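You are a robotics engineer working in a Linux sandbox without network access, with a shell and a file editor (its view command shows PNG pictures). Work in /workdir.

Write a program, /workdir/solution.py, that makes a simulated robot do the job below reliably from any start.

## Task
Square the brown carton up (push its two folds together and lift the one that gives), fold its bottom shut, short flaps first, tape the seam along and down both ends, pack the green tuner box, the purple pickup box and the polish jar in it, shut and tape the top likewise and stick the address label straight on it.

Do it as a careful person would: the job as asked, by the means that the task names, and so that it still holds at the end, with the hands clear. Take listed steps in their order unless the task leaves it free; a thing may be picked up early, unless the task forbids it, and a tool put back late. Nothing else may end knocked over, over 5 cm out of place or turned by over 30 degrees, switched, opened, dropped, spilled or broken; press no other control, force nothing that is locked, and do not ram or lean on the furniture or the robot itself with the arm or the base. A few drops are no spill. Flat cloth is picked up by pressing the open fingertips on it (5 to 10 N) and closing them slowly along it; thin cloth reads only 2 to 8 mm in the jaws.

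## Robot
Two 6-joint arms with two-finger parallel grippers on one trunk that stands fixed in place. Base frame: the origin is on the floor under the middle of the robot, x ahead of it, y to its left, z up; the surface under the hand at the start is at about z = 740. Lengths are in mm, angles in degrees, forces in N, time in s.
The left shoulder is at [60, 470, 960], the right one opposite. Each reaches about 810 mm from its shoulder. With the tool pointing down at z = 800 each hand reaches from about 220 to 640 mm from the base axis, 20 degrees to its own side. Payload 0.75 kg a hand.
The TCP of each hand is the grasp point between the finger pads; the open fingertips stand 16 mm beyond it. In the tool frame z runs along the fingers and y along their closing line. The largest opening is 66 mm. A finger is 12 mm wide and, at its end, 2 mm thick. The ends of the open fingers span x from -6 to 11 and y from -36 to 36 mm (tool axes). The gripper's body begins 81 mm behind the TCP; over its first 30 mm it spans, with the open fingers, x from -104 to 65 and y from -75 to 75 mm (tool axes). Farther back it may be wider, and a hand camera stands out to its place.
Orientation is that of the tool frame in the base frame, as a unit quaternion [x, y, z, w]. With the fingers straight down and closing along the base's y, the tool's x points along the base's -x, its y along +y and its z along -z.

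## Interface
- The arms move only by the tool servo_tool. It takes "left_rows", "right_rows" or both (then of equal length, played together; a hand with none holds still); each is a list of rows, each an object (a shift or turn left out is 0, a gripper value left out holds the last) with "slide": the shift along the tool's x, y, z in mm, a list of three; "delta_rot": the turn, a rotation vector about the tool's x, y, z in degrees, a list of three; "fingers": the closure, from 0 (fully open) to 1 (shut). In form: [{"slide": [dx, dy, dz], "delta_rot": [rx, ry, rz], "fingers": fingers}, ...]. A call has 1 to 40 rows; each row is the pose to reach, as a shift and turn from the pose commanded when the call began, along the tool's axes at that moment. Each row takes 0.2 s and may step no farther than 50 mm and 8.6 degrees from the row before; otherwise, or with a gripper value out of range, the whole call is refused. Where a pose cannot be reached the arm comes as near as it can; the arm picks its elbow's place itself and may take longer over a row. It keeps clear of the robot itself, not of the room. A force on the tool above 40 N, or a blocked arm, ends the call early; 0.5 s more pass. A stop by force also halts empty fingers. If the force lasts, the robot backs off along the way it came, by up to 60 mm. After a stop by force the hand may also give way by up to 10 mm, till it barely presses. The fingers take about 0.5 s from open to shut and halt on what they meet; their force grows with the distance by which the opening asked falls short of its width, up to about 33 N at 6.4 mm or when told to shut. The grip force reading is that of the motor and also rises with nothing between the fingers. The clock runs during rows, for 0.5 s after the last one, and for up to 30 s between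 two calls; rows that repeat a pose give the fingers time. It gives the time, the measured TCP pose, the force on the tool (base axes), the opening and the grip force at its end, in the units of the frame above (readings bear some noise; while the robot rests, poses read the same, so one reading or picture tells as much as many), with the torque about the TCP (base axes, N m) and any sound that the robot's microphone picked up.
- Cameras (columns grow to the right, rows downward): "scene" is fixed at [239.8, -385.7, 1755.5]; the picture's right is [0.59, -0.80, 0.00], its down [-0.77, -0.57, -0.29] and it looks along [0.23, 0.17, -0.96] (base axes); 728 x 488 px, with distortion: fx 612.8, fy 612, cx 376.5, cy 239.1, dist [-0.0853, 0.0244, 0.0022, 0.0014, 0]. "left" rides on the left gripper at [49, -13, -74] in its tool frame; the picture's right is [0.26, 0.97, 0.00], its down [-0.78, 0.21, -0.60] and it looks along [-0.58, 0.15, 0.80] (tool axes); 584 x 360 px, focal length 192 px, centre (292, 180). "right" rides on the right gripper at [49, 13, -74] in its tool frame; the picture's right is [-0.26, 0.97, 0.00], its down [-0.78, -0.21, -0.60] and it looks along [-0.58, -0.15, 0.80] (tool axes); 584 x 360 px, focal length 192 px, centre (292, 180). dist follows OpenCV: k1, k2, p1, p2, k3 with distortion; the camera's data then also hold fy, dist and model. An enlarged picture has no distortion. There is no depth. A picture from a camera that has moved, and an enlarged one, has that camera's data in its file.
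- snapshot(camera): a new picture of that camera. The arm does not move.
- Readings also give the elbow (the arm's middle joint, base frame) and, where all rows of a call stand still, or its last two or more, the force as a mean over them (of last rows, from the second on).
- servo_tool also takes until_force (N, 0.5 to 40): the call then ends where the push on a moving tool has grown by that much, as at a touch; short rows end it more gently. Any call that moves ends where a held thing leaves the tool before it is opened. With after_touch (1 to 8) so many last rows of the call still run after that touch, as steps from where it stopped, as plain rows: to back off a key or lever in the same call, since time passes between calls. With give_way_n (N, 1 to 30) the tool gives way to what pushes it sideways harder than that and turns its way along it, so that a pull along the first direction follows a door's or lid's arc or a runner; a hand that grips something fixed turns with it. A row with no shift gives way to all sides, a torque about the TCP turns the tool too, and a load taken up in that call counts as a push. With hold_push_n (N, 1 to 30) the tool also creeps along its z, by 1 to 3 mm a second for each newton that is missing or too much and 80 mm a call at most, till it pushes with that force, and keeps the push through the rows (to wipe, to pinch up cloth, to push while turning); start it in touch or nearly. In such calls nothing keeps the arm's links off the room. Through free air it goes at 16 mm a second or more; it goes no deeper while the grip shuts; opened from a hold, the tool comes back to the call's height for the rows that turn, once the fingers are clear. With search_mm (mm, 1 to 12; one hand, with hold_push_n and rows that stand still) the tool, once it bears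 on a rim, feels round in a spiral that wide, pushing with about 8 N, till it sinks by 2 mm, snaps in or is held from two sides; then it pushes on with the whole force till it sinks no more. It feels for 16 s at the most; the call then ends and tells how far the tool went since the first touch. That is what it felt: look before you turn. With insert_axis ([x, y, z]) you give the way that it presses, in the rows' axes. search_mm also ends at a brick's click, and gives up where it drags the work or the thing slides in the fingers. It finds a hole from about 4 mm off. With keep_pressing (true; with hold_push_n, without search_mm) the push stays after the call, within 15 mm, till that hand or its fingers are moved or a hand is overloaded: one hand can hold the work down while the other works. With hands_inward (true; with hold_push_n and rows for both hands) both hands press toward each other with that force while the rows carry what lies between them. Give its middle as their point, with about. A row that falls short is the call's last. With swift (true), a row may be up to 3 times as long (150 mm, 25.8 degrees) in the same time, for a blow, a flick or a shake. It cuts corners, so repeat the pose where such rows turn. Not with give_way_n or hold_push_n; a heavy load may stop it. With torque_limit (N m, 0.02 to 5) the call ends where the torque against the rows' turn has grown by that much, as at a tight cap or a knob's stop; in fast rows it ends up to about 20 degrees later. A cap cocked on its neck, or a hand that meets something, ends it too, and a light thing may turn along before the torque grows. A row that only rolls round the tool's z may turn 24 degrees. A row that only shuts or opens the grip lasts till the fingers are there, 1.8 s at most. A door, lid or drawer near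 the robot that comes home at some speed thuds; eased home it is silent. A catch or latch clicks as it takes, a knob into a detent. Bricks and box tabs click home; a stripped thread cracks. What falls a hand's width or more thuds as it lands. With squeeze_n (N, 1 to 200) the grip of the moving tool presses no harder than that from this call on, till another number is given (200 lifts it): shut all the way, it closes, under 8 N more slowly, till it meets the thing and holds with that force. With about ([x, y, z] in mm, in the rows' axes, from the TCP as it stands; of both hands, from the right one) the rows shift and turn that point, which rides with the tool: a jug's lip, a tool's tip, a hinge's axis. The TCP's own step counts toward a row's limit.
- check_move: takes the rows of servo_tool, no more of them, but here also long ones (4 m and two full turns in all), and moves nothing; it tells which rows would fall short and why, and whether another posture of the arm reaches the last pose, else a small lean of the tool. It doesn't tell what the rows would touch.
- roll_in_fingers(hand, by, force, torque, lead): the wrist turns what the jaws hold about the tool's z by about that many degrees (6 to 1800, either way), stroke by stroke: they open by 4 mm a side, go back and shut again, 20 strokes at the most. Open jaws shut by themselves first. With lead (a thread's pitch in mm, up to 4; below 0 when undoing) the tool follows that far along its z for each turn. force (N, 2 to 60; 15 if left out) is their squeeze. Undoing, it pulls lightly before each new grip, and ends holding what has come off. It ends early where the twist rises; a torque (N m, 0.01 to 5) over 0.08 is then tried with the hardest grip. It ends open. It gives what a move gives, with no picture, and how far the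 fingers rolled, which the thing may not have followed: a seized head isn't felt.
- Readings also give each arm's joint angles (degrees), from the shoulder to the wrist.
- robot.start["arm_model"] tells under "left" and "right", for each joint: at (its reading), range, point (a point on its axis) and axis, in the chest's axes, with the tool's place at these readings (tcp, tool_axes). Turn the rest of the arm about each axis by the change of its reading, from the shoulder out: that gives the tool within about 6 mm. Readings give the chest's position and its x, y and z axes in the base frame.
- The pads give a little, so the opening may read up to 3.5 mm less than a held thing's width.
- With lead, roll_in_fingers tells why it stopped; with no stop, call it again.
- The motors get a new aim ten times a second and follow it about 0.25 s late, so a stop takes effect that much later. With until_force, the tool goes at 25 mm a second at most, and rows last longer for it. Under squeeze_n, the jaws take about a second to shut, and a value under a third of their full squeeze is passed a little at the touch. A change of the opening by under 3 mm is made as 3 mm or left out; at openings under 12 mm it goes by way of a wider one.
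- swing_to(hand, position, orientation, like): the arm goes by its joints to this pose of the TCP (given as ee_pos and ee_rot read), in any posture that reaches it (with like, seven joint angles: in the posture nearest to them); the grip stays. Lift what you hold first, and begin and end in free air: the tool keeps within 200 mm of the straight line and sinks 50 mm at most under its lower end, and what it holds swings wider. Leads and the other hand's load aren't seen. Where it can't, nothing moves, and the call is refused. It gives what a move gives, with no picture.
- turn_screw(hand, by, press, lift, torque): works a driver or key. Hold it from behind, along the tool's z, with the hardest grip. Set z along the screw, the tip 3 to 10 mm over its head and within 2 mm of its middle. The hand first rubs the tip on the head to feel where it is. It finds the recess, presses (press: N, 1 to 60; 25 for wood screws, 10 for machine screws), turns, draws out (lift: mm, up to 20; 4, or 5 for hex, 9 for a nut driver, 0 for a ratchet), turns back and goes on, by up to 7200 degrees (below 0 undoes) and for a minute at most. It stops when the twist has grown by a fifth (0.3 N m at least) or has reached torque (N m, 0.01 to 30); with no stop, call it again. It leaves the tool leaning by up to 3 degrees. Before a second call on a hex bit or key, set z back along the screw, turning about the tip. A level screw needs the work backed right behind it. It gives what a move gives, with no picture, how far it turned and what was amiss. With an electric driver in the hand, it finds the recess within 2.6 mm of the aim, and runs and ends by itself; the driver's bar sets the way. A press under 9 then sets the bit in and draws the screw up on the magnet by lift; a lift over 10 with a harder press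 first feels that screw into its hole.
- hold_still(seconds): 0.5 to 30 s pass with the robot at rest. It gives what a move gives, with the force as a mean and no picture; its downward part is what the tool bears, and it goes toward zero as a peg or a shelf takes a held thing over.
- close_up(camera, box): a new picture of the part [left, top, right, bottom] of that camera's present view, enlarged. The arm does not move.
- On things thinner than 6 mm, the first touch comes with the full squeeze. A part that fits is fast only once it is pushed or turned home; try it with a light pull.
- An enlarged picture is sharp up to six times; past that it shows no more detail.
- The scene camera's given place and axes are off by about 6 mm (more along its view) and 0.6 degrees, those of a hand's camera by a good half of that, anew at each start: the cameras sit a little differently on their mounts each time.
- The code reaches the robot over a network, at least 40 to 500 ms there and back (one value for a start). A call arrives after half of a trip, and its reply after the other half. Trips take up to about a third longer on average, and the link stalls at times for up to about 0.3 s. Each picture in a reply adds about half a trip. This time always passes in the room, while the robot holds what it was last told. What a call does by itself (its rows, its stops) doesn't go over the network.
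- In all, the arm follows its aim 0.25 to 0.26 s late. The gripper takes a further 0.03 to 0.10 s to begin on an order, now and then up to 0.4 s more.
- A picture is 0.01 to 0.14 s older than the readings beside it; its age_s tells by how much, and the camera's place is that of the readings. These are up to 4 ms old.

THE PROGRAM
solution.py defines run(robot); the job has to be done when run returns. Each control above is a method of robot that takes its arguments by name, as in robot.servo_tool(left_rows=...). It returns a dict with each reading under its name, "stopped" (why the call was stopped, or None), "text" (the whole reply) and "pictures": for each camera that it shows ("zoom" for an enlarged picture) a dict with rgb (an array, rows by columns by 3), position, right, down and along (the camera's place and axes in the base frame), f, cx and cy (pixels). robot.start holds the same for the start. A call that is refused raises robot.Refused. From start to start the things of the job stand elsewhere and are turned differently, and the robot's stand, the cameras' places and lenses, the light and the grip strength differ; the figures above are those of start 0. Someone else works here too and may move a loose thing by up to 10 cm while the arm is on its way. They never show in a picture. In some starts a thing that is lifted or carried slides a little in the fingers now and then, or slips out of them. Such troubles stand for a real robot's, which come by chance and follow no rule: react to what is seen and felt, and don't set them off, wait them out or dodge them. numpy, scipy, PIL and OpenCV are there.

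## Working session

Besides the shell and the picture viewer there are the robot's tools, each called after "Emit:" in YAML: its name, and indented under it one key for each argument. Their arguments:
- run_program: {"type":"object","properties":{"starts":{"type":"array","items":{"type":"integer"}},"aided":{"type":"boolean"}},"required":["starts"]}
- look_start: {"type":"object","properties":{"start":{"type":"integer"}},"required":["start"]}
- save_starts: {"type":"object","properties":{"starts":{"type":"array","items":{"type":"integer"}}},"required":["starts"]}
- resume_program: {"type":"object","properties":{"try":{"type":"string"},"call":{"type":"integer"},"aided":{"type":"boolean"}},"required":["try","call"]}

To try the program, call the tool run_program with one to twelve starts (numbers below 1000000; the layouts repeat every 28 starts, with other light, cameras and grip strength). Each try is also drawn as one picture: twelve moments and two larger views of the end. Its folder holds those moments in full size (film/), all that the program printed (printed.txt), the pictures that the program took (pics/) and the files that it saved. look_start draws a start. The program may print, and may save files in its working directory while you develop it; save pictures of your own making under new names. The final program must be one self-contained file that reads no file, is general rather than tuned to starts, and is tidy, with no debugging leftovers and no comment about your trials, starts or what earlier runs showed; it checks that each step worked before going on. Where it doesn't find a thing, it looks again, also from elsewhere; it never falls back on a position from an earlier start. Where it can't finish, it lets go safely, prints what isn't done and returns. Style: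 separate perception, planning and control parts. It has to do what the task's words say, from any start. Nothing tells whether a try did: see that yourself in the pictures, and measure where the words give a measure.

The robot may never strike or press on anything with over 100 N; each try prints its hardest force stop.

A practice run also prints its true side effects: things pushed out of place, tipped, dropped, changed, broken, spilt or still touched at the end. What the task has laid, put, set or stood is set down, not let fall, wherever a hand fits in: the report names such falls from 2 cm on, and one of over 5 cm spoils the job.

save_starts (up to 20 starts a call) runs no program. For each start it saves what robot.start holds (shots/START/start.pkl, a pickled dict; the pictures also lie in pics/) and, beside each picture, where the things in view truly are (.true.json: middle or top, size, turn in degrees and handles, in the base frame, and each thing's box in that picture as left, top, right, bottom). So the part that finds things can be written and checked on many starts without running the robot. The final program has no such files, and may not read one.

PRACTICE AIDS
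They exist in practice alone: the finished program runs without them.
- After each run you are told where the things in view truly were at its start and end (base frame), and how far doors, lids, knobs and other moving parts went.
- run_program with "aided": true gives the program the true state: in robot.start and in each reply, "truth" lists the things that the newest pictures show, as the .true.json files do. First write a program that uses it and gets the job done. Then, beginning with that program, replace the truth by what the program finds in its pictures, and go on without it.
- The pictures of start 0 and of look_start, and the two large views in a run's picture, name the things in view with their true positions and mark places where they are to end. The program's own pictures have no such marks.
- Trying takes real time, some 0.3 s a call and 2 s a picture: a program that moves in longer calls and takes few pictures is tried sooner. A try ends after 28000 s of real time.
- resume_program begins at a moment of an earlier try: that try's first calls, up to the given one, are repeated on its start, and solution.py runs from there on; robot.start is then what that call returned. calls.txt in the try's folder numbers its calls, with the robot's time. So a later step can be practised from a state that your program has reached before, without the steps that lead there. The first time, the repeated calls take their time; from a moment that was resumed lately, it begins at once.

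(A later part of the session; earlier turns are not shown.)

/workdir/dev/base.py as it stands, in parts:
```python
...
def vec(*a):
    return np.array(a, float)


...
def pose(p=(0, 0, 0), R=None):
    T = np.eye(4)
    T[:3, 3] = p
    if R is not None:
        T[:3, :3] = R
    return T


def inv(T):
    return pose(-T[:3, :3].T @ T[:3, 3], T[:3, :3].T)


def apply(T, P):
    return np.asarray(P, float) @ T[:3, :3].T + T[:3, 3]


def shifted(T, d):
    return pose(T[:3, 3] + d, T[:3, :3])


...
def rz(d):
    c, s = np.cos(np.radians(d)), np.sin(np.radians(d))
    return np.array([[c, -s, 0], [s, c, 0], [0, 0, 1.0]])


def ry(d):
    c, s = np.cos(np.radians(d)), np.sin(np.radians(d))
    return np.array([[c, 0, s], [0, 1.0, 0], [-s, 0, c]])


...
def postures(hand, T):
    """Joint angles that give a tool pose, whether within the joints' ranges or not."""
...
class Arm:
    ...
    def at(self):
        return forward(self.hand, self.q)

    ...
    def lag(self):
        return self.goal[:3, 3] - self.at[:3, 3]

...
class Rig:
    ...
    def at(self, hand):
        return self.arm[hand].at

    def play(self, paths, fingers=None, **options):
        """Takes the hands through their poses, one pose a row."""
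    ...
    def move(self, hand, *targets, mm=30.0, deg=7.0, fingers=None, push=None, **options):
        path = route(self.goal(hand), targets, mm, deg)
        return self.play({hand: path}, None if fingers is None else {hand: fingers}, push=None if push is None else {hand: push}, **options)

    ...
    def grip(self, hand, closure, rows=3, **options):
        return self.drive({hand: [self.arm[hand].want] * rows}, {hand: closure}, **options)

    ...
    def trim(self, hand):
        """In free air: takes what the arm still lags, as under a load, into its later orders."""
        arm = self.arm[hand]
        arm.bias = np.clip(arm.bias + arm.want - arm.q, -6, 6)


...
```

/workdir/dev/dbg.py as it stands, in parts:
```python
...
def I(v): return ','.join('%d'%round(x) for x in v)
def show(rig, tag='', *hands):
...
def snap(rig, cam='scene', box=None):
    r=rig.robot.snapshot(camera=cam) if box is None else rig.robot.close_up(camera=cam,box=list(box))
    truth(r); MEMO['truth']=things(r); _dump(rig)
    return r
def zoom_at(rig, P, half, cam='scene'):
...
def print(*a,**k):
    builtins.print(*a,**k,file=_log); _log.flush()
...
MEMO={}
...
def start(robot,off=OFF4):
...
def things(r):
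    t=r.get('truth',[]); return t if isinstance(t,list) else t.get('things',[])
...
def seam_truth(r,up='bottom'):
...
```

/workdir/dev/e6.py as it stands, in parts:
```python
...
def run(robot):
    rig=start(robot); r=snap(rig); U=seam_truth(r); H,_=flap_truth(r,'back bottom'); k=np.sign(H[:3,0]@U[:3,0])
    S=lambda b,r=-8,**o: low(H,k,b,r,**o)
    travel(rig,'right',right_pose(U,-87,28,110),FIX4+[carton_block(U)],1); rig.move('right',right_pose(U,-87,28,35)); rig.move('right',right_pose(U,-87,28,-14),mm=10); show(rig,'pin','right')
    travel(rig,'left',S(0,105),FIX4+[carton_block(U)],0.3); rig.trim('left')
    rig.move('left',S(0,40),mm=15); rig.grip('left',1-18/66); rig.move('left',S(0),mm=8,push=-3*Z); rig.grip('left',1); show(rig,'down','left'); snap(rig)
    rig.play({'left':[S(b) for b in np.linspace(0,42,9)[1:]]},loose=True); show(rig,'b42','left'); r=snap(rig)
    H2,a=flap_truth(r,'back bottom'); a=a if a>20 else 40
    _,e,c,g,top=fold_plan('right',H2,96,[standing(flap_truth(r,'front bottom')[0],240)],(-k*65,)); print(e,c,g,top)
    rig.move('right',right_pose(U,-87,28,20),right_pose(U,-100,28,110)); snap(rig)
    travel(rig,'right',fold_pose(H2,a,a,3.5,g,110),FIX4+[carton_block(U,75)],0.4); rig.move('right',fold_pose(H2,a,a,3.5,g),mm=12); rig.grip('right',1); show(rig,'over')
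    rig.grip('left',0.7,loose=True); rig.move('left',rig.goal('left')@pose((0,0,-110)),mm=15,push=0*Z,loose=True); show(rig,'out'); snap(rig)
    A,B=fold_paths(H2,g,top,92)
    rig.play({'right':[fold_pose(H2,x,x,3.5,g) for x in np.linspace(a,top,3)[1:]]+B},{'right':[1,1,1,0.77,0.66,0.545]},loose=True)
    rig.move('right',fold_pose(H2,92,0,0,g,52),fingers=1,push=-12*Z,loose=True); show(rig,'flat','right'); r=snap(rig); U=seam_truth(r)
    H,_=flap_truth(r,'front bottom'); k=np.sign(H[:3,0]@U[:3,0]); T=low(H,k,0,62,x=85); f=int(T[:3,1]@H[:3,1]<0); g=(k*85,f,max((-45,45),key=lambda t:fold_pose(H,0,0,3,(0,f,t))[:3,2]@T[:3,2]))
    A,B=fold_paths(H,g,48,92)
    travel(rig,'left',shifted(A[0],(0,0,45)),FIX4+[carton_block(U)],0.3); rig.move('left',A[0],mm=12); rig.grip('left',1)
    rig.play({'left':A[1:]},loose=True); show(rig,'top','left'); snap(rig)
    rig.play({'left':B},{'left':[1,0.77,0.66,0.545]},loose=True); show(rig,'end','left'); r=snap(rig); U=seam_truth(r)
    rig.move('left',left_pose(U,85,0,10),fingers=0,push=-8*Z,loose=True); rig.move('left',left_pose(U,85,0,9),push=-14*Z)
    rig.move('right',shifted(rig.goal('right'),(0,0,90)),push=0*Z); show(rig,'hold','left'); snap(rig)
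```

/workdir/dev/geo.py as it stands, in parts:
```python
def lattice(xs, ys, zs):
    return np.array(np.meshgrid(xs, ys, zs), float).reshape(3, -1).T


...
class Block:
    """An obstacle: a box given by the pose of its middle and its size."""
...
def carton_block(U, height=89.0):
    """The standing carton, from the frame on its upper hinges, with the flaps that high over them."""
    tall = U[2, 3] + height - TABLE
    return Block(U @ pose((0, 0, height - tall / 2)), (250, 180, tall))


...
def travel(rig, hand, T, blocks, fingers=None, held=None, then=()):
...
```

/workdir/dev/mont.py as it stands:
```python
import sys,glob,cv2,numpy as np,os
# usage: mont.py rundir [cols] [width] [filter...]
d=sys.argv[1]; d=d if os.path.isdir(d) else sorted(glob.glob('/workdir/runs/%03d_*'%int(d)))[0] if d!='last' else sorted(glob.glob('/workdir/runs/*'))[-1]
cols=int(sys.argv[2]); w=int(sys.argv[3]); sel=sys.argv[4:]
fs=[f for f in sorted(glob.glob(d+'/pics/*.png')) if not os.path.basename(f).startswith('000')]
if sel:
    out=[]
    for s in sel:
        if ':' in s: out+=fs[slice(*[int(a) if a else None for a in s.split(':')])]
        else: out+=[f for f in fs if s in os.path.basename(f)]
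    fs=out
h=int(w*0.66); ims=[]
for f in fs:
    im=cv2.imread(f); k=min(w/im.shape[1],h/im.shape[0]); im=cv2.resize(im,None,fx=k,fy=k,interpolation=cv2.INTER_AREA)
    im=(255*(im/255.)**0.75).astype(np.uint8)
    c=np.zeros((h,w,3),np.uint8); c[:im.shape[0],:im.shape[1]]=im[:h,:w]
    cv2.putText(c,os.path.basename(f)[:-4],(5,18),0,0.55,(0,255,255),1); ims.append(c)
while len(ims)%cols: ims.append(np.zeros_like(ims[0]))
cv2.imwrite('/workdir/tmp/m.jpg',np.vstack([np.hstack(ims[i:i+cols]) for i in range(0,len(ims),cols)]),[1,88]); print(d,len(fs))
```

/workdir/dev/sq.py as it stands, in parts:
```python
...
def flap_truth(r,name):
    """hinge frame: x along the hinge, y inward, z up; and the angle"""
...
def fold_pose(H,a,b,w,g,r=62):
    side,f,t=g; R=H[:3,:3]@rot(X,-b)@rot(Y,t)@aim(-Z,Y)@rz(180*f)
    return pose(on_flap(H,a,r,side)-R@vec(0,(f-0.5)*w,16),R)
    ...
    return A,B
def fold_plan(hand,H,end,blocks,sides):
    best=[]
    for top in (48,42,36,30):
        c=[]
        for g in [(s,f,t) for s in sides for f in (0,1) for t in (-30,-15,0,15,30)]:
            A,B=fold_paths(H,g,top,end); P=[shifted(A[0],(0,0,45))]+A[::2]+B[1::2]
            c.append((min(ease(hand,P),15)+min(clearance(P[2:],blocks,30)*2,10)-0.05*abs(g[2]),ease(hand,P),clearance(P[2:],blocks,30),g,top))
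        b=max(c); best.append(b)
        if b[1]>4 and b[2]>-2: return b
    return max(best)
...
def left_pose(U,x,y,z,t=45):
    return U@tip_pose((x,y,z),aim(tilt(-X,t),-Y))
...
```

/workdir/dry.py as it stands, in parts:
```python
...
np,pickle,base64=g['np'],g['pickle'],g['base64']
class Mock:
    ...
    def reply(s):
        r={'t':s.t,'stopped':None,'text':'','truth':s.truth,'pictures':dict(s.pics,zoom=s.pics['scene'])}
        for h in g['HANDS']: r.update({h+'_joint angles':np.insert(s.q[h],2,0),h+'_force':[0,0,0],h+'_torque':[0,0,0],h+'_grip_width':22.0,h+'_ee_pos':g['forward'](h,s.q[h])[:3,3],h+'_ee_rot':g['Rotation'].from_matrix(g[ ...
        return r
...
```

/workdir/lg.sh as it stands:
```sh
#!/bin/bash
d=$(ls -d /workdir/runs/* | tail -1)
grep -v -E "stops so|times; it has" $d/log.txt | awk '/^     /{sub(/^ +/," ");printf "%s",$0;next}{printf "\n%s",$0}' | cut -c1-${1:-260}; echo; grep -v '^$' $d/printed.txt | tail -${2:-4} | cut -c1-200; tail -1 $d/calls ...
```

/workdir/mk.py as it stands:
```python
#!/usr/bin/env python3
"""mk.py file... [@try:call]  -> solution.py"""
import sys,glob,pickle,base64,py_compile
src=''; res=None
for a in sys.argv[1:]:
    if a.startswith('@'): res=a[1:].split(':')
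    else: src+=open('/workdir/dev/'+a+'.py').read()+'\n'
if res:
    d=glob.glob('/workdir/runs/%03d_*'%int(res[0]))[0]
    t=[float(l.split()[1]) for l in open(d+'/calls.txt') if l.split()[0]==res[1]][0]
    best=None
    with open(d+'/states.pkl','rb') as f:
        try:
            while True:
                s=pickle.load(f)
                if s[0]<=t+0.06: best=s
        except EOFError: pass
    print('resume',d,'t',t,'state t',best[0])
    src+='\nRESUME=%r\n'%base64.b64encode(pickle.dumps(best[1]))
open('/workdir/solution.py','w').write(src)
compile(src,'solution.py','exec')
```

Emit:
resume_program:
  try: "036_start4"
  call: 101
  aided: true

```text
start 4: the program ran to its end; ended at 222 s after 34 calls; force stops 0; side effects: parts carton left bottom is still touched; parts carton back bottom is still touched; parts carton front bottom is still touched; parts carton does not stay where it was left; picture: runs/040_start4/film.png
truly, at the start (base frame, mm): brown carton middle [445.0, -115.0, 742.0], turned -90.0 degrees; green tuner box middle [444.0, 108.0, 757.0], turned 102.0 degrees; brown carton inside top [400.0, -115.0, 828.0], turned -90.0 degrees; purple pickup box middle [332.0, 126.0, 759.0], turned 155.0 degrees; polish jar middle [353.0, 249.0, 761.0], turned -56.0 degrees; address label middle [516.0, 125.0, 815.0], turned -90.0 degrees; label feeder middle [576.0, 125.0, 777.0], turned -90.0 degrees; brown carton left bottom flap middle [355.0, -80.0, 749.0], turned to 0.0 degrees (shut 90.0, open 0.0); brown carton front bottom flap middle [351.0, -115.0, 742.0], turned to 0.0 degrees (shut 90.0, open 0.0); brown carton back bottom flap middle [351.0, -285.0, 752.0], turned to 0.0 degrees (shut 90.0, open 0.0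); brown carton left wall middle [445.0, -80.0, 749.0], turned to 2.0 degrees (shut 90.0, open 0.0); brown carton back wall middle [445.0, -285.0, 752.0], turned to 178.0 degrees (shut 90.0, open 0.0); brown carton right bottom flap middle [355.0, -320.0, 745.0], turned to -0.0 degrees (shut 90.0, open 0.0); brown carton right wall middle [445.0, -320.0, 745.0], turned to 2.0 degrees (shut 90.0, open 0.0); brown carton left top flap middle [535.0, -80.0, 749.0], turned to 0.0 degrees (shut 90.0, open 0.0); brown carton front top flap middle [539.0, -115.0, 742.0], turned to 0.0 degrees (shut 90.0, open 0.0)
truly, at the end (base frame, mm): brown carton middle [338.0, -198.0, 868.0], turned -76.0 degrees; green tuner box middle [441.0, 341.0, 757.0], turned 103.0 degrees; brown carton inside top [392.0, -181.0, 947.0], turned -76.0 degrees; purple pickup box middle [333.0, 351.0, 759.0], turned 156.0 degrees; brown carton left bottom flap middle [379.0, -102.0, 927.0], turned to 117.7 degrees (shut 90.0, open 0.0); brown carton back bottom flap middle [470.0, -164.0, 1035.0], turned to -35.1 degrees (shut 90.0, open 0.0); brown carton left wall middle [383.0, -63.0, 902.0], turned to 87.4 degrees (shut 90.0, open 0.0); brown carton right bottom flap middle [407.0, -264.0, 966.0], turned to 71.4 degrees (shut 90.0, open 0.0); brown carton front bottom flap middle [305.0, -202.0, 955.0], turned to 14.9 degrees (shut 90.0, open 0.0); brown carton back wall middle [488.0, -164.0, 948.0], turned to 92.6 degrees (shut 90.0, open 0.0); brown carton right wall middle [443.0, -299.0, 914.0], turned to 87.4 degrees (shut 90.0, open 0.0); brown carton left top flap middle [424.0, -57.0, 822.0], turned to 0.9 degrees (shut 90.0, open 0.0); brown carton back top flap middle [529.0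, -158.0, 863.0], turned to 3.4 degrees (shut 90.0, open 0.0); brown carton front top flap middle [381.0, -192.0, 785.0], turned to 0.3 degrees (shut 90.0, open 0.0); brown carton right top flap middle [484.0, -293.0, 834.0], turned to -0.9 degrees (shut 90.0, open 0.0); leaflet middle [784.0, -200.0, 873.0], turned -90.0 degrees
truly, parts that move: brown carton left bottom flap turns from 90 (shut) to 0 (open) degrees: 0 at the start, 0 to 117.8 on the way, 117.7 at the end; brown carton front bottom flap turns from 90 (shut) to 0 (open) degrees: 0 at the start, -5 to 14.9 on the way, 14.9 at the end; brown carton back bottom flap turns from 90 (shut) to 0 (open) degrees: 0 at the start, -35.1 to 38.6 on the way, -35.1 at the end; brown carton left wall turns from 90 (shut) to 0 (open) degrees: 2 at the start, 2 to 91 on the way, 87.4 at the end; brown carton back wall turns from 90 (shut) to 0 (open) degrees: 178 at the start, 89 to 178 on the way, 92.6 at the end; brown carton right bottom flap turns from 90 (shut) to 0 (open) degrees: -0 at the start, -0 to 111.4 on the way, 71.4 at the end; brown carton right wall turns from 90 (shut) to 0 (open) degrees: 2 at the start, 2 to 91 on the way, 87.4 at the end; brown carton left top flap turns from 90 (shut) to 0 (open) degrees: 0 at the start, -0.1 to 0.9 on the way, 0.9 at the end
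```

```bash
cd /workdir; ./lg.sh 260; python3 dev/mont.py last 4 400
```

```text
 ~ C 328,-217,876 y-62.0 t90; wall 87; Blrfb 62,60,-1,-1; Tlrfb 0,0,1,0
[pin] t=171 | R 422,-266,915 lag 0,-3,-5 rot -1,0,0 F 3,2,8 w 0
[down] t=184 | L 446,-73,924 lag 0,2,-1 rot 0,0,0 F 0,0,8 w 3 ~ C 328,-223,876 y-61.0 t90; wall 88; Blrfb 92,110,-1,0; Tlrfb 0,0,1,0
[b42] t=187 | L 447,-71,927 lag 1,2,-2 rot 2,-1,-1 F 1,-1,9 w 7 ~ C 333,-221,876 y-60.0 t90; wall 87; Blrfb 99,111,-1,36; Tlrfb 0,0,-1,0
1.8673262594644093 19.273529595506155 (np.float64(-65.0), 1, -30) 30 ~ C 333,-221,877 y-60.0 t90; wall 87; Blrfb 99,100,-1,37; Tlrfb 0,0,-1,0
[over] t=195 | L 448,-71,926 lag 1,1,-2 rot 2,-1,-1 F -1,0,11 w 6 | R 486,-213,977 lag 1,-2,0 rot 0,0,0 F -10,-4,1 w 2
[out] t=199 | L 371,-26,981 lag -4,1,2 rot 0,0,-1 F 6,-10,-3 w 20 | R 486,-210,979 lag 2,-4,-1 rot -1,0,0 F -6,-1,1 w 2 ~ C 332,-220,877 y-59.0 t90; wall 87; Blrfb 82,88,-1,35
[flat] t=204 | R 472,-224,930 lag 2,1,-2 rot 0,0,0 F -11,-3,11 w 3 ~ C 283,-245,893 y-62.0 t95; wall 88; Blrfb 62,85,-1,7; Tlrfb 0,0,1,-1
[top] t=214 | L 272,-155,997 lag 15,8,-20 rot 2,5,4 F -7,-1,15 w 20 ~ C 285,-235,893 y-68.0 t97; wall 91; Blrfb 62,78,7,3; Tlrfb 0,0,1,9
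[end] t=218 | L 286,-151,964 lag 25,17,-28 rot 4,0,2 F -8,-9,16 w 32 ~ C 288,-233,887 y-68.0 t95; wall 90; Blrfb 62,78,6,1; Tlrfb 0,0,1,15
[hold] t=222 | L 325,-121,923 lag 15,2,9 rot -2,1,3 F -6,-3,9 w 66 ~ C 338,-198,868 y-76.0 t63; wall 87; Blrfb 117,71,14,-35; Tlrfb 0,0,0,3

135 221.8 s snapshot
/workdir/runs/040_start4 10
```

```bash
cd /workdir; grep -E " 19[89]\.[0-9] s" runs/040_start4/calls.txt | cut -c1-40; grep -E " 18[78]\.[0-9] s" runs/040_start4/calls.txt | cut -c1-40
python3 - <<'E'
s=open('dev/sq.py').read()
s=s.replace("def fold_plan(hand,H,end,blocks,sides):","def fold_plan(hand,H,end,blocks,sides,tops=(48,42,36,30),a0=0,ts=(-30,-15,0,15,30)):").replace("for top in (48,42,36,30):","for top in tops:").replace("for t in (-30,-15,0,15,30)]:","for t in ts]:")
s=s.replace("P=[shifted(A[0],(0,0,45))]+A[::2]+B[1::2]","P=[fold_pose(H,a0,a0,3.5,g,107)]+[fold_pose(H,a,a,3.5,g) for a in np.linspace(a0,top,5)]+B[1::2]")
open('dev/sq.py','w').write(s)
s=open('dev/e6.py').read()
a=s.index("    rig=start"); b=s.index("    H2,a=")
s=s[:a]+"    rig=start(robot); r=snap(rig); U=seam_truth(r); H,_=flap_truth(r,'back bottom'); k=np.sign(H[:3,0]@U[:3,0])\n"+s[b:]
s=s.replace("(-k*65,))","(-k*65,-k*85),(58,54,50),a,(-45,-30,0,30,45))")
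open('dev/e6.py','w').write(s)
E
./mk.py base geo dbg sq e6 @40:112; ./dry.py;  grep -v '^[ [] ' tmp/log.txt | cut -c1-160 | grep -v '^\[' | head -2
```

```text
120 199.2 s servo_tool
121 199.4 s snapshot
112 187.0 s servo_tool
113 187.3 s snapshot
resume /workdir/runs/040_start4 t 187.0 state t 187.0
dry ok
28.2532207524618 2.9514040176624903 (np.float64(-85.0), 1, -45) 58
```

Emit:
resume_program:
  try: "040_start4"
  call: 112
  aided: true

```text
start 4: the program ran to its end; ended at 223 s after 23 calls; force stops 0; side effects: parts carton back bottom is still touched; parts carton front bottom is still touched; picture: runs/041_start4/film.png
truly, at the start (base frame, mm): brown carton middle [445.0, -115.0, 742.0], turned -90.0 degrees; green tuner box middle [444.0, 108.0, 757.0], turned 102.0 degrees; brown carton inside top [400.0, -115.0, 828.0], turned -90.0 degrees; purple pickup box middle [332.0, 126.0, 759.0], turned 155.0 degrees; polish jar middle [353.0, 249.0, 761.0], turned -56.0 degrees; address label middle [516.0, 125.0, 815.0], turned -90.0 degrees; label feeder middle [576.0, 125.0, 777.0], turned -90.0 degrees; brown carton left bottom flap middle [355.0, -80.0, 749.0], turned to 0.0 degrees (shut 90.0, open 0.0); brown carton front bottom flap middle [351.0, -115.0, 742.0], turned to 0.0 degrees (shut 90.0, open 0.0); brown carton back bottom flap middle [351.0, -285.0, 752.0], turned to 0.0 degrees (shut 90.0, open 0.0); brown carton left wall middle [445.0, -80.0, 749.0], turned to 2.0 degrees (shut 90.0, open 0.0); brown carton back wall middle [445.0, -285.0, 752.0], turned to 178.0 degrees (shut 90.0, open 0.0); brown carton right bottom flap middle [355.0, -320.0, 745.0], turned to -0.0 degrees (shut 90.0, open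 0.0); brown carton right wall middle [445.0, -320.0, 745.0], turned to 2.0 degrees (shut 90.0, open 0.0); brown carton left top flap middle [535.0, -80.0, 749.0], turned to 0.0 degrees (shut 90.0, open 0.0); brown carton front top flap middle [539.0, -115.0, 742.0], turned to 0.0 degrees (shut 90.0, open 0.0)
truly, at the end (base frame, mm): brown carton middle [358.0, -204.0, 876.0], turned -64.0 degrees; green tuner box middle [441.0, 341.0, 757.0], turned 103.0 degrees; brown carton inside top [436.0, -166.0, 921.0], turned -64.0 degrees; purple pickup box middle [333.0, 351.0, 759.0], turned 156.0 degrees; address label middle [516.0, 125.0, 815.0], turned -90.0 degrees; brown carton left bottom flap middle [402.0, -98.0, 923.0], turned to 90.0 degrees (shut 90.0, open 0.0); brown carton left wall middle [384.0, -59.0, 876.0], turned to 87.9 degrees (shut 90.0, open 0.0); brown carton front bottom flap middle [397.0, -185.0, 927.0], turned to 90.3 degrees (shut 90.0, open 0.0); brown carton right bottom flap middle [474.0, -239.0, 923.0], turned to 90.0 degrees (shut 90.0, open 0.0); brown carton back bottom flap middle [478.0, -152.0, 927.0], turned to 90.3 degrees (shut 90.0, open 0.0); brown carton right wall middle [491.0, -278.0, 876.0], turned to 87.9 degrees (shut 90.0, open 0.0); brown carton left top flap middle [384.0, -59.0, 786.0], turned to 0.0 degrees (shut 90.0, open 0.0); brown carton back wall middle [517.0, -133.0, 876.0], turned to 92.1 degrees (shut 90.0, open 0.0); brown carton front top flap middle [355.0, -206.0, 783.0], turned to -4.9 degrees (shut 90.0, open 0.0); brown carton back top flap middle [512.0, -135.0, 782.0], turned to 6.7 degrees (shut 90.0, open 0.0); brown carton right top flap middle [491.0, -278.0, 786.0], turned to -0.0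 degrees (shut 90.0, open 0.0)
truly, parts that move: brown carton left bottom flap turns from 90 (shut) to 0 (open) degrees: 0 at the start, 0 to 99.8 on the way, 90 at the end; brown carton front bottom flap turns from 90 (shut) to 0 (open) degrees: 0 at the start, -1.7 to 90.3 on the way, 90.3 at the end; brown carton back bottom flap turns from 90 (shut) to 0 (open) degrees: 0 at the start, -1.3 to 90.3 on the way, 90.3 at the end; brown carton left wall turns from 90 (shut) to 0 (open) degrees: 2 at the start, 2 to 88 on the way, 87.9 at the end; brown carton back wall turns from 90 (shut) to 0 (open) degrees: 178 at the start, 92 to 178 on the way, 92.1 at the end; brown carton right bottom flap turns from 90 (shut) to 0 (open) degrees: -0 at the start, -0 to 111.4 on the way, 90 at the end; brown carton right wall turns from 90 (shut) to 0 (open) degrees: 2 at the start, 2 to 88 on the way, 87.9 at the end; brown carton left top flap turns from 90 (shut) to 0 (open) degrees: 0 at the start, 0 to 0 on the way, 0 at the end
```

```bash
cd /workdir; ./lg.sh 260; python3 dev/mont.py last 4 400
```

```text
 ~ C 333,-221,876 y-60.0 t90; wall 87; Blrfb 99,111,-1,36; Tlrfb 0,0,-1,0
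28.2532207524618 2.9514040176624903 (np.float64(-85.0), 1, -45) 58 ~ C 333,-221,877 y-60.0 t90; wall 87; Blrfb 99,100,-1,37; Tlrfb 0,0,-1,0
[over] t=195 | L 448,-70,927 lag 1,1,-2 rot 2,-1,-1 F -1,0,10 w 6 | R 496,-231,977 lag 1,-1,0 rot 0,0,0 F -13,-3,0 w 2
[out] t=199 | L 370,-25,980 lag -4,0,2 rot 0,0,-1 F 6,-11,-2 w 20 | R 496,-228,979 lag 2,-4,-2 rot 0,0,0 F -10,-1,0 w 2 ~ C 331,-221,877 y-59.0 t90; wall 87; Blrfb 82,88,-1,34
[flat] t=205 | R 480,-240,928 lag 4,0,-1 rot 0,-1,0 F -17,-3,9 w 0 ~ C 359,-209,876 y-59.0 t91; wall 87; Blrfb 90,90,-1,90; Tlrfb 0,0,-1,12
[top] t=215 | L 357,-115,972 lag -2,2,-4 rot 0,1,0 F 4,-7,5 w 2 ~ C 359,-208,876 y-59.0 t91; wall 87; Blrfb 90,90,43,90; Tlrfb 0,0,-1,13
[end] t=219 | L 370,-110,965 lag 9,11,-39 rot 4,1,0 F -9,7,20 w 31 ~ C 360,-207,876 y-60.0 t91; wall 87; Blrfb 90,90,47,90; Tlrfb 0,0,-1,13
[hold] t=222 | L 391,-96,933 lag 4,3,-1 rot 0,-1,0 F 0,-4,18 w 66 ~ C 358,-204,876 y-64.0 t90; wall 87; Blrfb 90,90,90,90; Tlrfb 0,0,-4,6

135 222.4 s snapshot
/workdir/runs/041_start4 7
```

View /workdir/tmp/m.jpg

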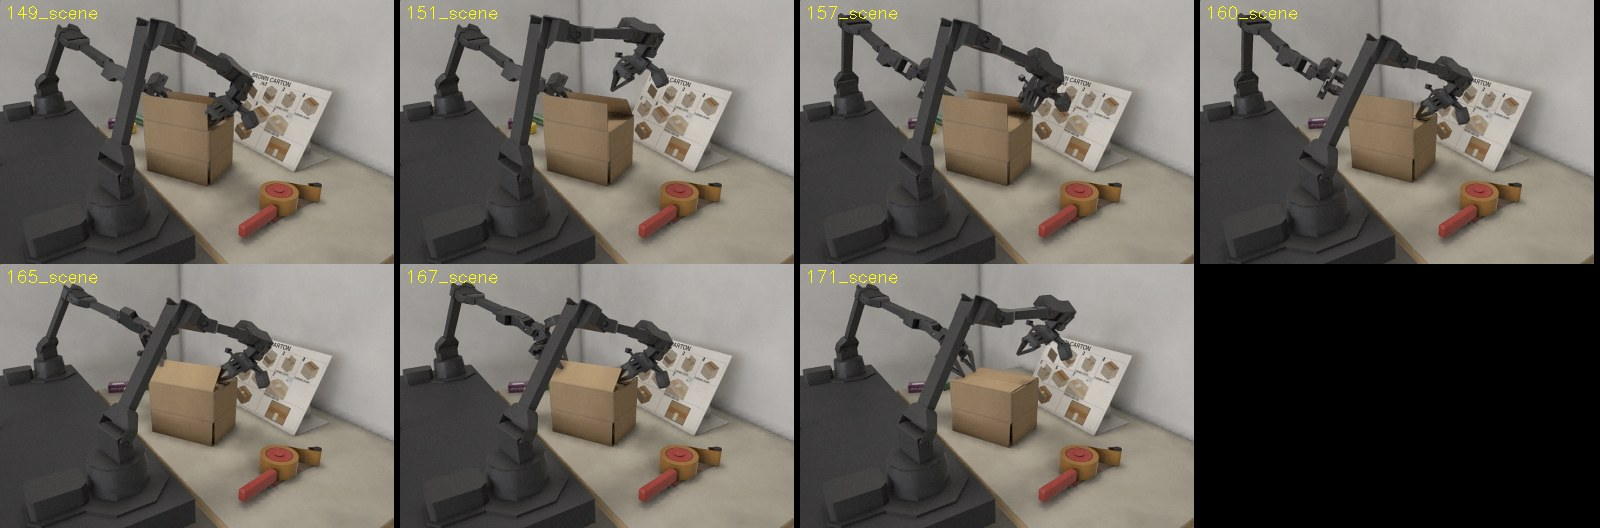

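```bash
cd /workdir; cat dev/gungeo.py | head -30; ls runs/0{05,06,07,08,09,10,11,12,13,14,15}*/pics/*zoom*.png 2>/dev/null | sed 's/runs.//; s/_start[0-9]*.pics//' | tr '\n' ' '; ls tmp | tr '\n' ' '
```

```text
exec(open('dev/base.py').read())
import json
im=cv2.imread('runs/003_start0/pics/006_zoom.png'); c=json.load(open('runs/003_start0/pics/006_zoom.json'))
im5=cv2.imread('runs/003_start0/pics/005_zoom.png'); c5=json.load(open('runs/003_start0/pics/005_zoom.json'))
def back(c,u,v,z):
    d=np.array(c['along'])+np.array(c['right'])*(u-c['cx'])/c['f']+np.array(c['down'])*(v-c['cy'])/c['f']
    return np.array(c['position'])+d*(z-c['position'][2])/d[2]
def proj(c,P):
    d=P-np.array(c['position']); z=d@np.array(c['along'])
    return np.stack([c['cx']+c['f']*(d@np.array(c['right']))/z,c['cy']+c['f']*(d@np.array(c['down']))/z],-1)
hub=back(c5,335,147,798); a=back(c5,320,257,787); b=back(c5,231,452,787)
print(hub,a,b, np.linalg.norm(a-b))
u=unit(a-b); v=np.cross(Z,u)
s=4
U,V=np.meshgrid(np.arange(-200,150,1/s),np.arange(80,-90,-1/s))
P=np.array([hub[0],hub[1],793])+U[...,None]*u+V[...,None]*v
m=proj(c5,P).astype(np.float32)
o=cv2.remap(im5,m[...,0],m[...,1],cv2.INTER_CUBIC); o=(255*(o/255.)**0.6).astype(np.uint8)
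for x in range(-200,150,20):
    cv2.line(o,((x+200)*s,0),((x+200)*s,o.shape[0]),(200,200,0),1); cv2.putText(o,str(x),((x+200)*s+2,12),0,0.4,(0,255,255))
for y in range(-80,81,20):
    cv2.line(o,(0,(80-y)*s),(o.shape[1],(80-y)*s),(200,200,0),1); cv2.putText(o,str(y),(2,(80-y)*s-2),0,0.4,(0,255,255))
cv2.imwrite('tmp/m.jpg',o)
005/002_zoom.png 005/005_zoom.png 005/007_zoom.png 005/010_zoom.png 005/016_zoom.png 005/019_zoom.png 005/020_zoom.png 006/005_zoom.png 006/007_zoom.png 006/009_zoom.png 006/012_zoom.png 006/014_zoom.png 007/015_zoom.png 007/018_zoom.png 007/021_zoom.png 007/025_zoom.png 007/027_zoom.png 007/030_zoom.png 008/016_zoom.png 008/018_zoom.png 008/022_zoom.png 008/024_zoom.png 008/027_zoom.png 008/029_zoom.png 009/023_zoom.png 009/027_zoom.png 009/030_zoom.png 009/034_zoom.png 009/037_zoom.png 010/024_zoom.png 010/027_zoom.png 010/031_zoom.png 010/033_zoom.png 010/035_zoom.png 011/036_zoom.png 011/039_zoom.png 012/013_zoom.png 012/017_zoom.png 012/022_zoom.png 013/023_zoom.png 013/026_zoom.png 013/031_zoom.png 013/033_zoom.png 013/036_zoom.png 013/038_zoom.png 014/024_zoom.png 014/029_zoom.png 014/031_zoom.png 014/037_zoom.png 014/039_zoom.png 014/045_zoom.png 014/048_zoom.png 015/024_zoom.png 015/030_zoom.png 015/037_zoom.png 015/044_zoom.png 015/051_zoom.png camfit.pkl lay.txt log.txt m.jpg mont0.jpg mont1.jpg mont2.jpg mont3.jpg states.pkl truth.pkl 
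```

```bash
cd /workdir; python3 - <<'E'
import cv2,numpy as np,glob
fs=[glob.glob('runs/%s*/pics/%s_zoom.png'%tuple(a.split('/')))[0] for a in '003/005 003/006 012/017 013/026 014/031 015/037'.split()]
ims=[]
for f in fs:
    im=cv2.imread(f); im=cv2.resize(im,(560,376),interpolation=cv2.INTER_AREA); im=(255*(im/255.)**0.7).astype(np.uint8); cv2.putText(im,f[5:8]+f[-13:-9],(5,18),0,0.55,(0,255,255),1); ims.append(im)
cv2.imwrite('tmp/m.jpg',np.vstack([np.hstack(ims[:3]),np.hstack(ims[3:])]),[1,90])
E
```

```text
(no output)
```

View /workdir/tmp/m.jpg

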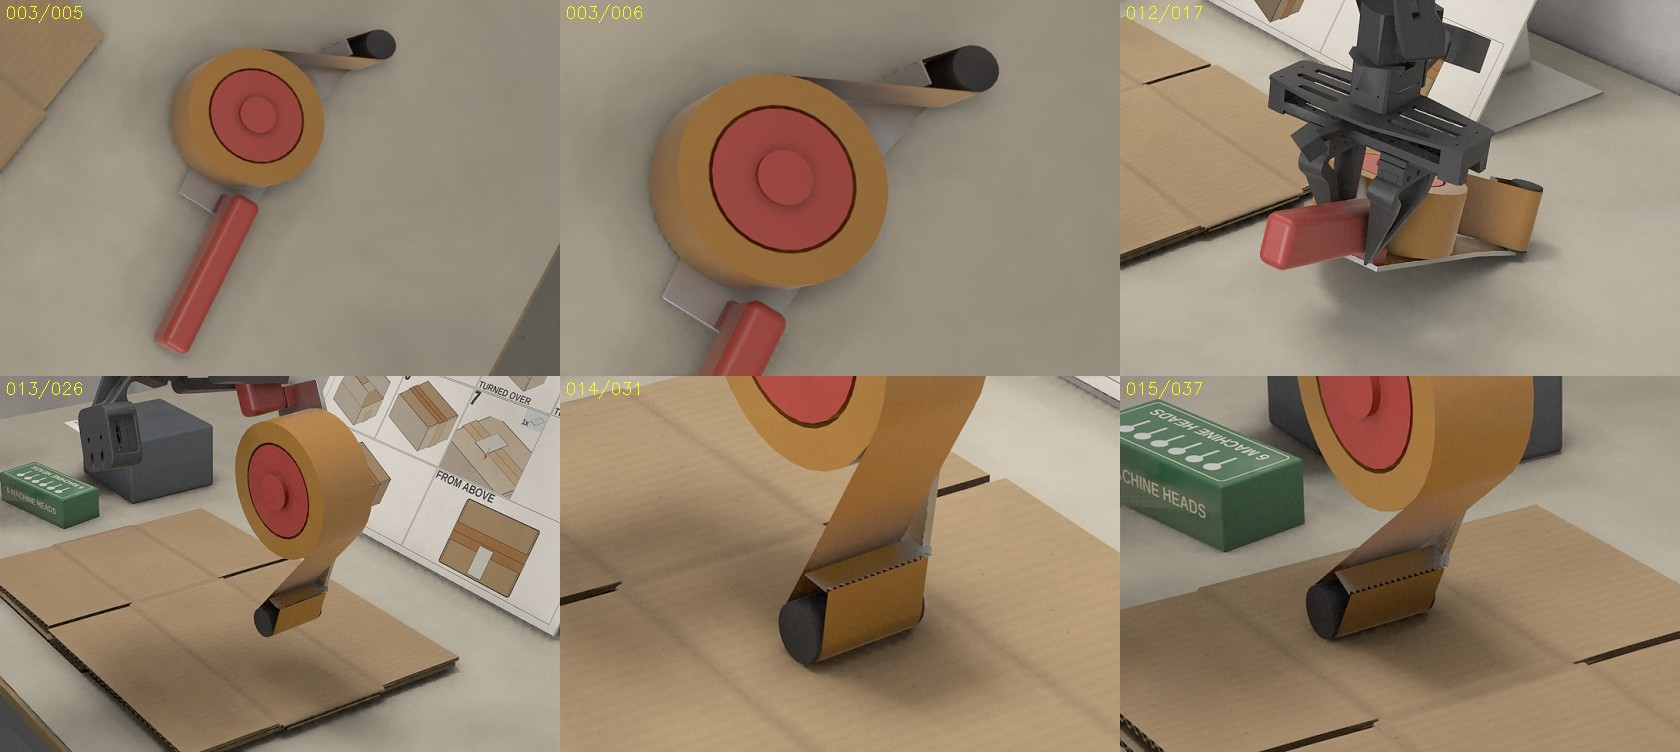

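```bash
cd /workdir; cat > dev/gun0.py <<'E'
ROLLER=vec(105.7,-62.3,0)
def GTd(d,u=-80): return pose((u,-22.5,-3),ry(-d)@np.diag([-1.0,1,-1]))
def gun_truth(r):
    t=[t for t in things(r) if t['name']=='red tape gun'][0]; R=rz(t['yaw']); return pose(np.array(t['centre'])+R@vec(36,8,0),R)
def gun_at(U,x,z,phi,y=0):
    u=-(np.cos(np.radians(phi))*Z+np.sin(np.radians(phi))*X); R=np.column_stack([u,np.cross(Y,u),Y])
    return U@pose(vec(x,y,z)-R@ROLLER,R)
def track(s,off=0):
    """roller centre (x,z) and normal angle at arc position s (0 = middle of the top)"""
    k=np.sign(s); a=abs(s); e=123.5; r=12; q=r*np.pi/2
    th=np.clip((a-e)/q,0,1)*np.pi/2; p=vec(min(a,e)+(r+off)*np.sin(th),5.75+(r+off)*np.cos(th)-max(0,a-e-q))
    return k*p[0],p[1],k*np.degrees(th)
GUNPTS=np.vstack([lattice((-54,0,54),(-54,0,54),(-29,29)),lattice((94,118),(-74,-38),(-29,29)),lattice((-193,-130),(-33,-11),(-18,18))])
def roll(rig,U,G,ss,phis,force,off=0):
    P=[];F=[]
    for s,phi,f in np.broadcast(ss,phis,force):
        x,z,th=track(s,off); P.append(gun_at(U,x,z,phi)@G); F.append(-f*U[:3,:3]@vec(np.sin(np.radians(th)),0,np.cos(np.radians(th))))
    return rig.play({'right':P},push={'right':np.array(F)},loose=True)
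def roller_at(rig,U,G,tag):
    g=inv(U)@rig.at('right')@inv(G); print('[%s] t=%.0f roller %s phi %.0f lag %s F %s w %.0f %s'%(tag,rig.reply['t'],I(apply(g,ROLLER)),np.degrees(np.arctan2(-g[0,0],-g[2,0])),I(rig.arm['right'].lag@U[:3,:3]),I(rig.arm['right'].force@U[:3,:3]),rig.arm['right'].width,rig.reply['stopped'] or ''), *[l for l in rig.reply['text'].split('\n') if 'sound' in l or 'heard' in l])
E
cat > dev/e7.py <<'E'
FIX4=[Block(pose((576,125,777)),(120,118,75)),Block(pose((516,125,815)),(46,76,4)),Block(pose((760,-200,870)),(200,420,260))]
def run(robot):
    rig=start(robot); U=seam_truth(snap(rig)); MEMO['gun']=1
    rig.move('left',left_pose(U,85,0,75),left_pose(U,15,0,75),push=0*Z); rig.move('left',left_pose(U,15,0,9),mm=10,push=-14*Z); show(rig,'hold','left')
    g=pose(vec(464,-541,769)+rz(10)@vec(36,8,0),rz(10)); T=g@GTd(25); G=GTd(29)
    travel(rig,'right',shifted(T,(0,0,90)),FIX4+[carton_block(U,8)],0.2); rig.move('right',T,mm=12); rig.grip('right',1,squeeze_n=200)
    arm=rig.arm['right']; arm.load=[(3,apply(inv(G),(-15,-8,0)),-3.5*Z)]; arm.point=apply(inv(G),ROLLER)
    rig.move('right',shifted(T,(0,0,120)),mm=15); show(rig,'lifted','right'); r=snap(rig,'right'); U=seam_truth(snap(rig)); MEMO['U']=U
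    x,z,_=track(-192,25); travel(rig,'right',gun_at(U,x,z,-15)@G,FIX4+[carton_block(U,8)],held=apply(inv(G),GUNPTS)); rig.trim('right'); roller_at(rig,U,G,'before'); snap(rig,'right')
    roll(rig,U,G,[-192]*2,-15,0,12); roll(rig,U,G,[-192]*5,-15,[0,2,4,6,6]); roller_at(rig,U,G,'pressed'); zoom_at(rig,apply(U,(-130,0,-20)),110)
    roll(rig,U,G,np.linspace(-192,-143,8),-15,6); roller_at(rig,U,G,'edge'); zoom_at(rig,apply(U,(-130,0,-20)),110)
    roll(rig,U,G,np.r_[np.linspace(-143,-123,7),np.linspace(-115,-70,6)],np.linspace(-15,0,13),8); roller_at(rig,U,G,'top'); zoom_at(rig,apply(U,(-130,0,-20)),110); snap(rig,'right')
    for s,phi in ((0,20),(120,55),(192,60),(192,40)): print(s,I(postures('right',gun_at(U,*track(s)[:2],phi)@G)[0]) if postures('right',gun_at(U,*track(s)[:2],phi)@G) else None)
E
./mk.py base geo dbg sq gun0 e7 @41:135; ./dry.py; tail -4 tmp/log.txt
```

```text
resume /workdir/runs/041_start4 t 222.4 state t 222.2
     ~ C 358,-204,876 y-64.0 t90; wall 87; Blrfb 90,90,90,90; Tlrfb 0,0,-4,6
     ~ C 358,-204,876 y-64.0 t90; wall 87; Blrfb 90,90,90,90; Tlrfb 0,0,-4,6
[before] t=22 roller -158,-3,-30 phi -15 lag -4,-1,-15 F 0,0,0 w 22 
     ~ C 358,-204,876 y-64.0 t90; wall 87; Blrfb 90,90,90,90; Tlrfb 0,0,-4,6
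[pressed] t=25 roller -113,4,-46 phi -18 lag -13,-1,7 F 0,0,0 w 22 
     ~ C 358,-204,876 y-64.0 t90; wall 87; Blrfb 90,90,90,90; Tlrfb 0,0,-4,6
[edge] t=28 roller -115,2,7 phi -18 lag -13,1,2 F 0,0,0 w 22 
     ~ C 358,-204,876 y-64.0 t90; wall 87; Blrfb 90,90,90,90; Tlrfb 0,0,-4,6
unreachable right [[  1  -4 108  60  34 124]
 [  1  -4 108  60  34 124]
 [  2  -4 107  58  33 126]
 [  3  -5 107  55  32 128]
 [  4  -6 107  53  31 130]
 [  5  -7 107  50  30 133]
 [  7  -7 107  47  29 135]
 [  9  -8 107  44  28 138]
 [ 11  -9 108  39  26 142]
 [ 14  -9 108  33  24 147]
 [ 17 -10 109  27  23 154]
 [ 19 -10 109  19  22 161]
 [ 22 -11 109  11  21 169]
 [ 25 -11 109   2  21 178]]
Traceback (most recent call last):
  File "/workdir/./dry.py", line 31, in <module>
    try: g['run'](Mock()); print('dry ok')
         ~~~~~~~~^^^^^^^^
  File "<string>", line 723, in run
  File "<string>", line 708, in roll
  File "<string>", line 262, in play
sol.Trouble: the right hand cannot reach

 [ 17 -10 109  27  23 154]
 [ 19 -10 109  19  22 161]
 [ 22 -11 109  11  21 169]
 [ 25 -11 109   2  21 178]]
```

```bash
cd /workdir; sed -i 's/ry(-d)@np.diag(\[-1.0,1,-1\]))/ry(-d)@np.diag([1.0,-1,-1]))/' dev/gun0.py; sed -i 's/T=g@GTd(25); G=GTd(29)/T=g@GTd(30); G=GTd(36); print(postures("right",T)[0])/' dev/e7.py; ./mk.py base geo dbg sq gun0 e7 @41:135; ./dry.py; tail -4 tmp/log.txt; grep '^\[ ' tmp/log.txt
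```

```text
resume /workdir/runs/041_start4 t 222.4 state t 222.2
dry ok
0 55,0,95,-48,49,39
120 81,43,45,-70,87,27
192 83,53,41,-73,88,29
192 78,33,65,-64,75,45
```

Emit:
resume_program:
  try: "041_start4"
  call: 135
  aided: true

```text
start 4: the program ran to its end; ended at 257 s after 19 calls; force stops 0; side effects: parts carton back bottom is still touched; parts carton front bottom is still touched; pc gun is still touched; picture: runs/042_start4/film.png
truly, at the start (base frame, mm): brown carton middle [445.0, -115.0, 742.0], turned -90.0 degrees; green tuner box middle [444.0, 108.0, 757.0], turned 102.0 degrees; brown carton inside top [400.0, -115.0, 828.0], turned -90.0 degrees; purple pickup box middle [332.0, 126.0, 759.0], turned 155.0 degrees; polish jar middle [353.0, 249.0, 761.0], turned -56.0 degrees; address label middle [516.0, 125.0, 815.0], turned -90.0 degrees; label feeder middle [576.0, 125.0, 777.0], turned -90.0 degrees; brown carton left bottom flap middle [355.0, -80.0, 749.0], turned to 0.0 degrees (shut 90.0, open 0.0); brown carton front bottom flap middle [351.0, -115.0, 742.0], turned to 0.0 degrees (shut 90.0, open 0.0); brown carton back bottom flap middle [351.0, -285.0, 752.0], turned to 0.0 degrees (shut 90.0, open 0.0); brown carton left wall middle [445.0, -80.0, 749.0], turned to 2.0 degrees (shut 90.0, open 0.0); brown carton back wall middle [445.0, -285.0, 752.0], turned to 178.0 degrees (shut 90.0, open 0.0); brown carton right bottom flap middle [355.0, -320.0, 745.0], turned to -0.0 degrees (shut 90.0, open 0.0); brown carton right wall middle [445.0, -320.0, 745.0], turned to 2.0 degrees (shut 90.0, open 0.0); brown carton left top flap middle [535.0, -80.0, 749.0], turned to 0.0 degrees (shut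 90.0, open 0.0); brown carton front top flap middle [539.0, -115.0, 742.0], turned to 0.0 degrees (shut 90.0, open 0.0)
truly, at the end (base frame, mm): brown carton middle [356.0, -199.0, 876.0], turned -67.0 degrees; green tuner box middle [441.0, 341.0, 757.0], turned 103.0 degrees; brown carton inside top [436.0, -165.0, 921.0], turned -67.0 degrees; purple pickup box middle [333.0, 351.0, 759.0], turned 156.0 degrees; polish jar middle [353.0, 249.0, 761.0], turned -56.0 degrees; brown carton left bottom flap middle [404.0, -96.0, 923.0], turned to 89.7 degrees (shut 90.0, open 0.0); brown carton front bottom flap middle [396.0, -182.0, 927.0], turned to 90.0 degrees (shut 90.0, open 0.0); brown carton back bottom flap middle [478.0, -152.0, 928.0], turned to 89.4 degrees (shut 90.0, open 0.0); red tape gun middle [491.0, -308.0, 1066.0], turned -100.0 degrees; brown carton left wall middle [388.0, -56.0, 876.0], turned to 88.1 degrees (shut 90.0, open 0.0); brown carton right bottom flap middle [469.0, -239.0, 923.0], turned to 89.7 degrees (shut 90.0, open 0.0); brown carton back wall middle [517.0, -135.0, 876.0], turned to 91.9 degrees (shut 90.0, open 0.0); brown carton right wall middle [485.0, -279.0, 876.0], turned to 88.1 degrees (shut 90.0, open 0.0); brown carton front top flap middle [356.0, -199.0, 783.0], turned to 0.4 degrees (shut 90.0, open 0.0); brown carton right top flap middle [485.0, -279.0, 787.0], turned to -0.0 degrees (shut 90.0, open 0.0); leaflet middle [784.0, -200.0, 873.0], turned -90.0 degrees
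truly, parts that move: brown carton left bottom flap turns from 90 (shut) to 0 (open) degrees: 0 at the start, 0 to 99.8 on the way, 89.7 at the end; brown carton front bottom flap turns from 90 (shut) to 0 (open) degrees: 0 at the start, -1.7 to 90.3 on the way, 90 at the end; brown carton back bottom flap turns from 90 (shut) to 0 (open) degrees: 0 at the start, 0 to 90.3 on the way, 89.4 at the end; brown carton left wall turns from 90 (shut) to 0 (open) degrees: 2 at the start, 2 to 88.1 on the way, 88.1 at the end; brown carton back wall turns from 90 (shut) to 0 (open) degrees: 178 at the start, 91.9 to 178 on the way, 91.9 at the end; brown carton right bottom flap turns from 90 (shut) to 0 (open) degrees: -0 at the start, -0 to 111 on the way, 89.7 at the end; brown carton right wall turns from 90 (shut) to 0 (open) degrees: 2 at the start, 2 to 88.1 on the way, 88.1 at the end; brown carton left top flap turns from 90 (shut) to 0 (open) degrees: 0 at the start, 0 to 0 on the way, 0 at the end
```

```bash
cd /workdir; ./lg.sh 200; python3 dev/mont.py last 4 420 1:
```

```text
 ~ C 358,-204,876 y-64.0 t90; wall 87; Blrfb 90,90,90,90; Tlrfb 0,0,-4,6
[hold] t=228 | L 426,-150,934 lag 5,-5,-3 rot -1,-1,0 F -9,15,9 w 65
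[-22.6  22.2 134.7  99.9  15.9  50.7]
[lifted] t=238 | R 423,-559,858 lag 7,-2,13 rot 0,-2,0 F 0,1,-14 w 22 ~ C 356,-199,876 y-67.0 t90; gun 457,-536,874 y10.0 t1; wall 88; Blrfb 89,89,90,89 ~ C 356,-199,876 y-67.0 t90; gun 458,-536,874 y
[before] t=247 roller -158,8,-58 phi -15 lag -2,-2,15 F 7,11,-7 w 22  ~ C 356,-199,876 y-67.0 t90; gun 529,-399,986 y141.0 t82; wall 88; Blrfb 89,89,90,89
[pressed] t=250 roller -128,2,-45 phi -16 lag -4,1,3 F -10,-14,-3 w 22  ~ C 356,-199,876 y-67.0 t90; gun 522,-372,997 y137.0 t84; wall 88; Blrfb 89,89,90,89
[edge] t=253 roller -127,3,0 phi -16 lag -6,2,6 F -4,-2,-13 w 22  ~ C 356,-199,876 y-67.0 t90; gun 522,-371,1043 y139.0 t83; wall 88; Blrfb 89,89,90,89
[top] t=256 roller -101,12,-4 phi 5 lag 15,-1,20 F -10,-3,-9 w 24  ~ C 356,-199,876 y-67.0 t90; gun 491,-308,1066 y-100.0 t81; wall 88; Blrfb 89,89,90,89 ~ C 356,-199,876 y-67.0 t90; gun 491,-308,1066
0 56,1,93,-50,52,42
120 80,50,33,-70,90,22
192 82,62,25,-73,92,22
192 78,37,58,-64,78,44

154 257.0 s snapshot
/workdir/runs/042_start4 8
```

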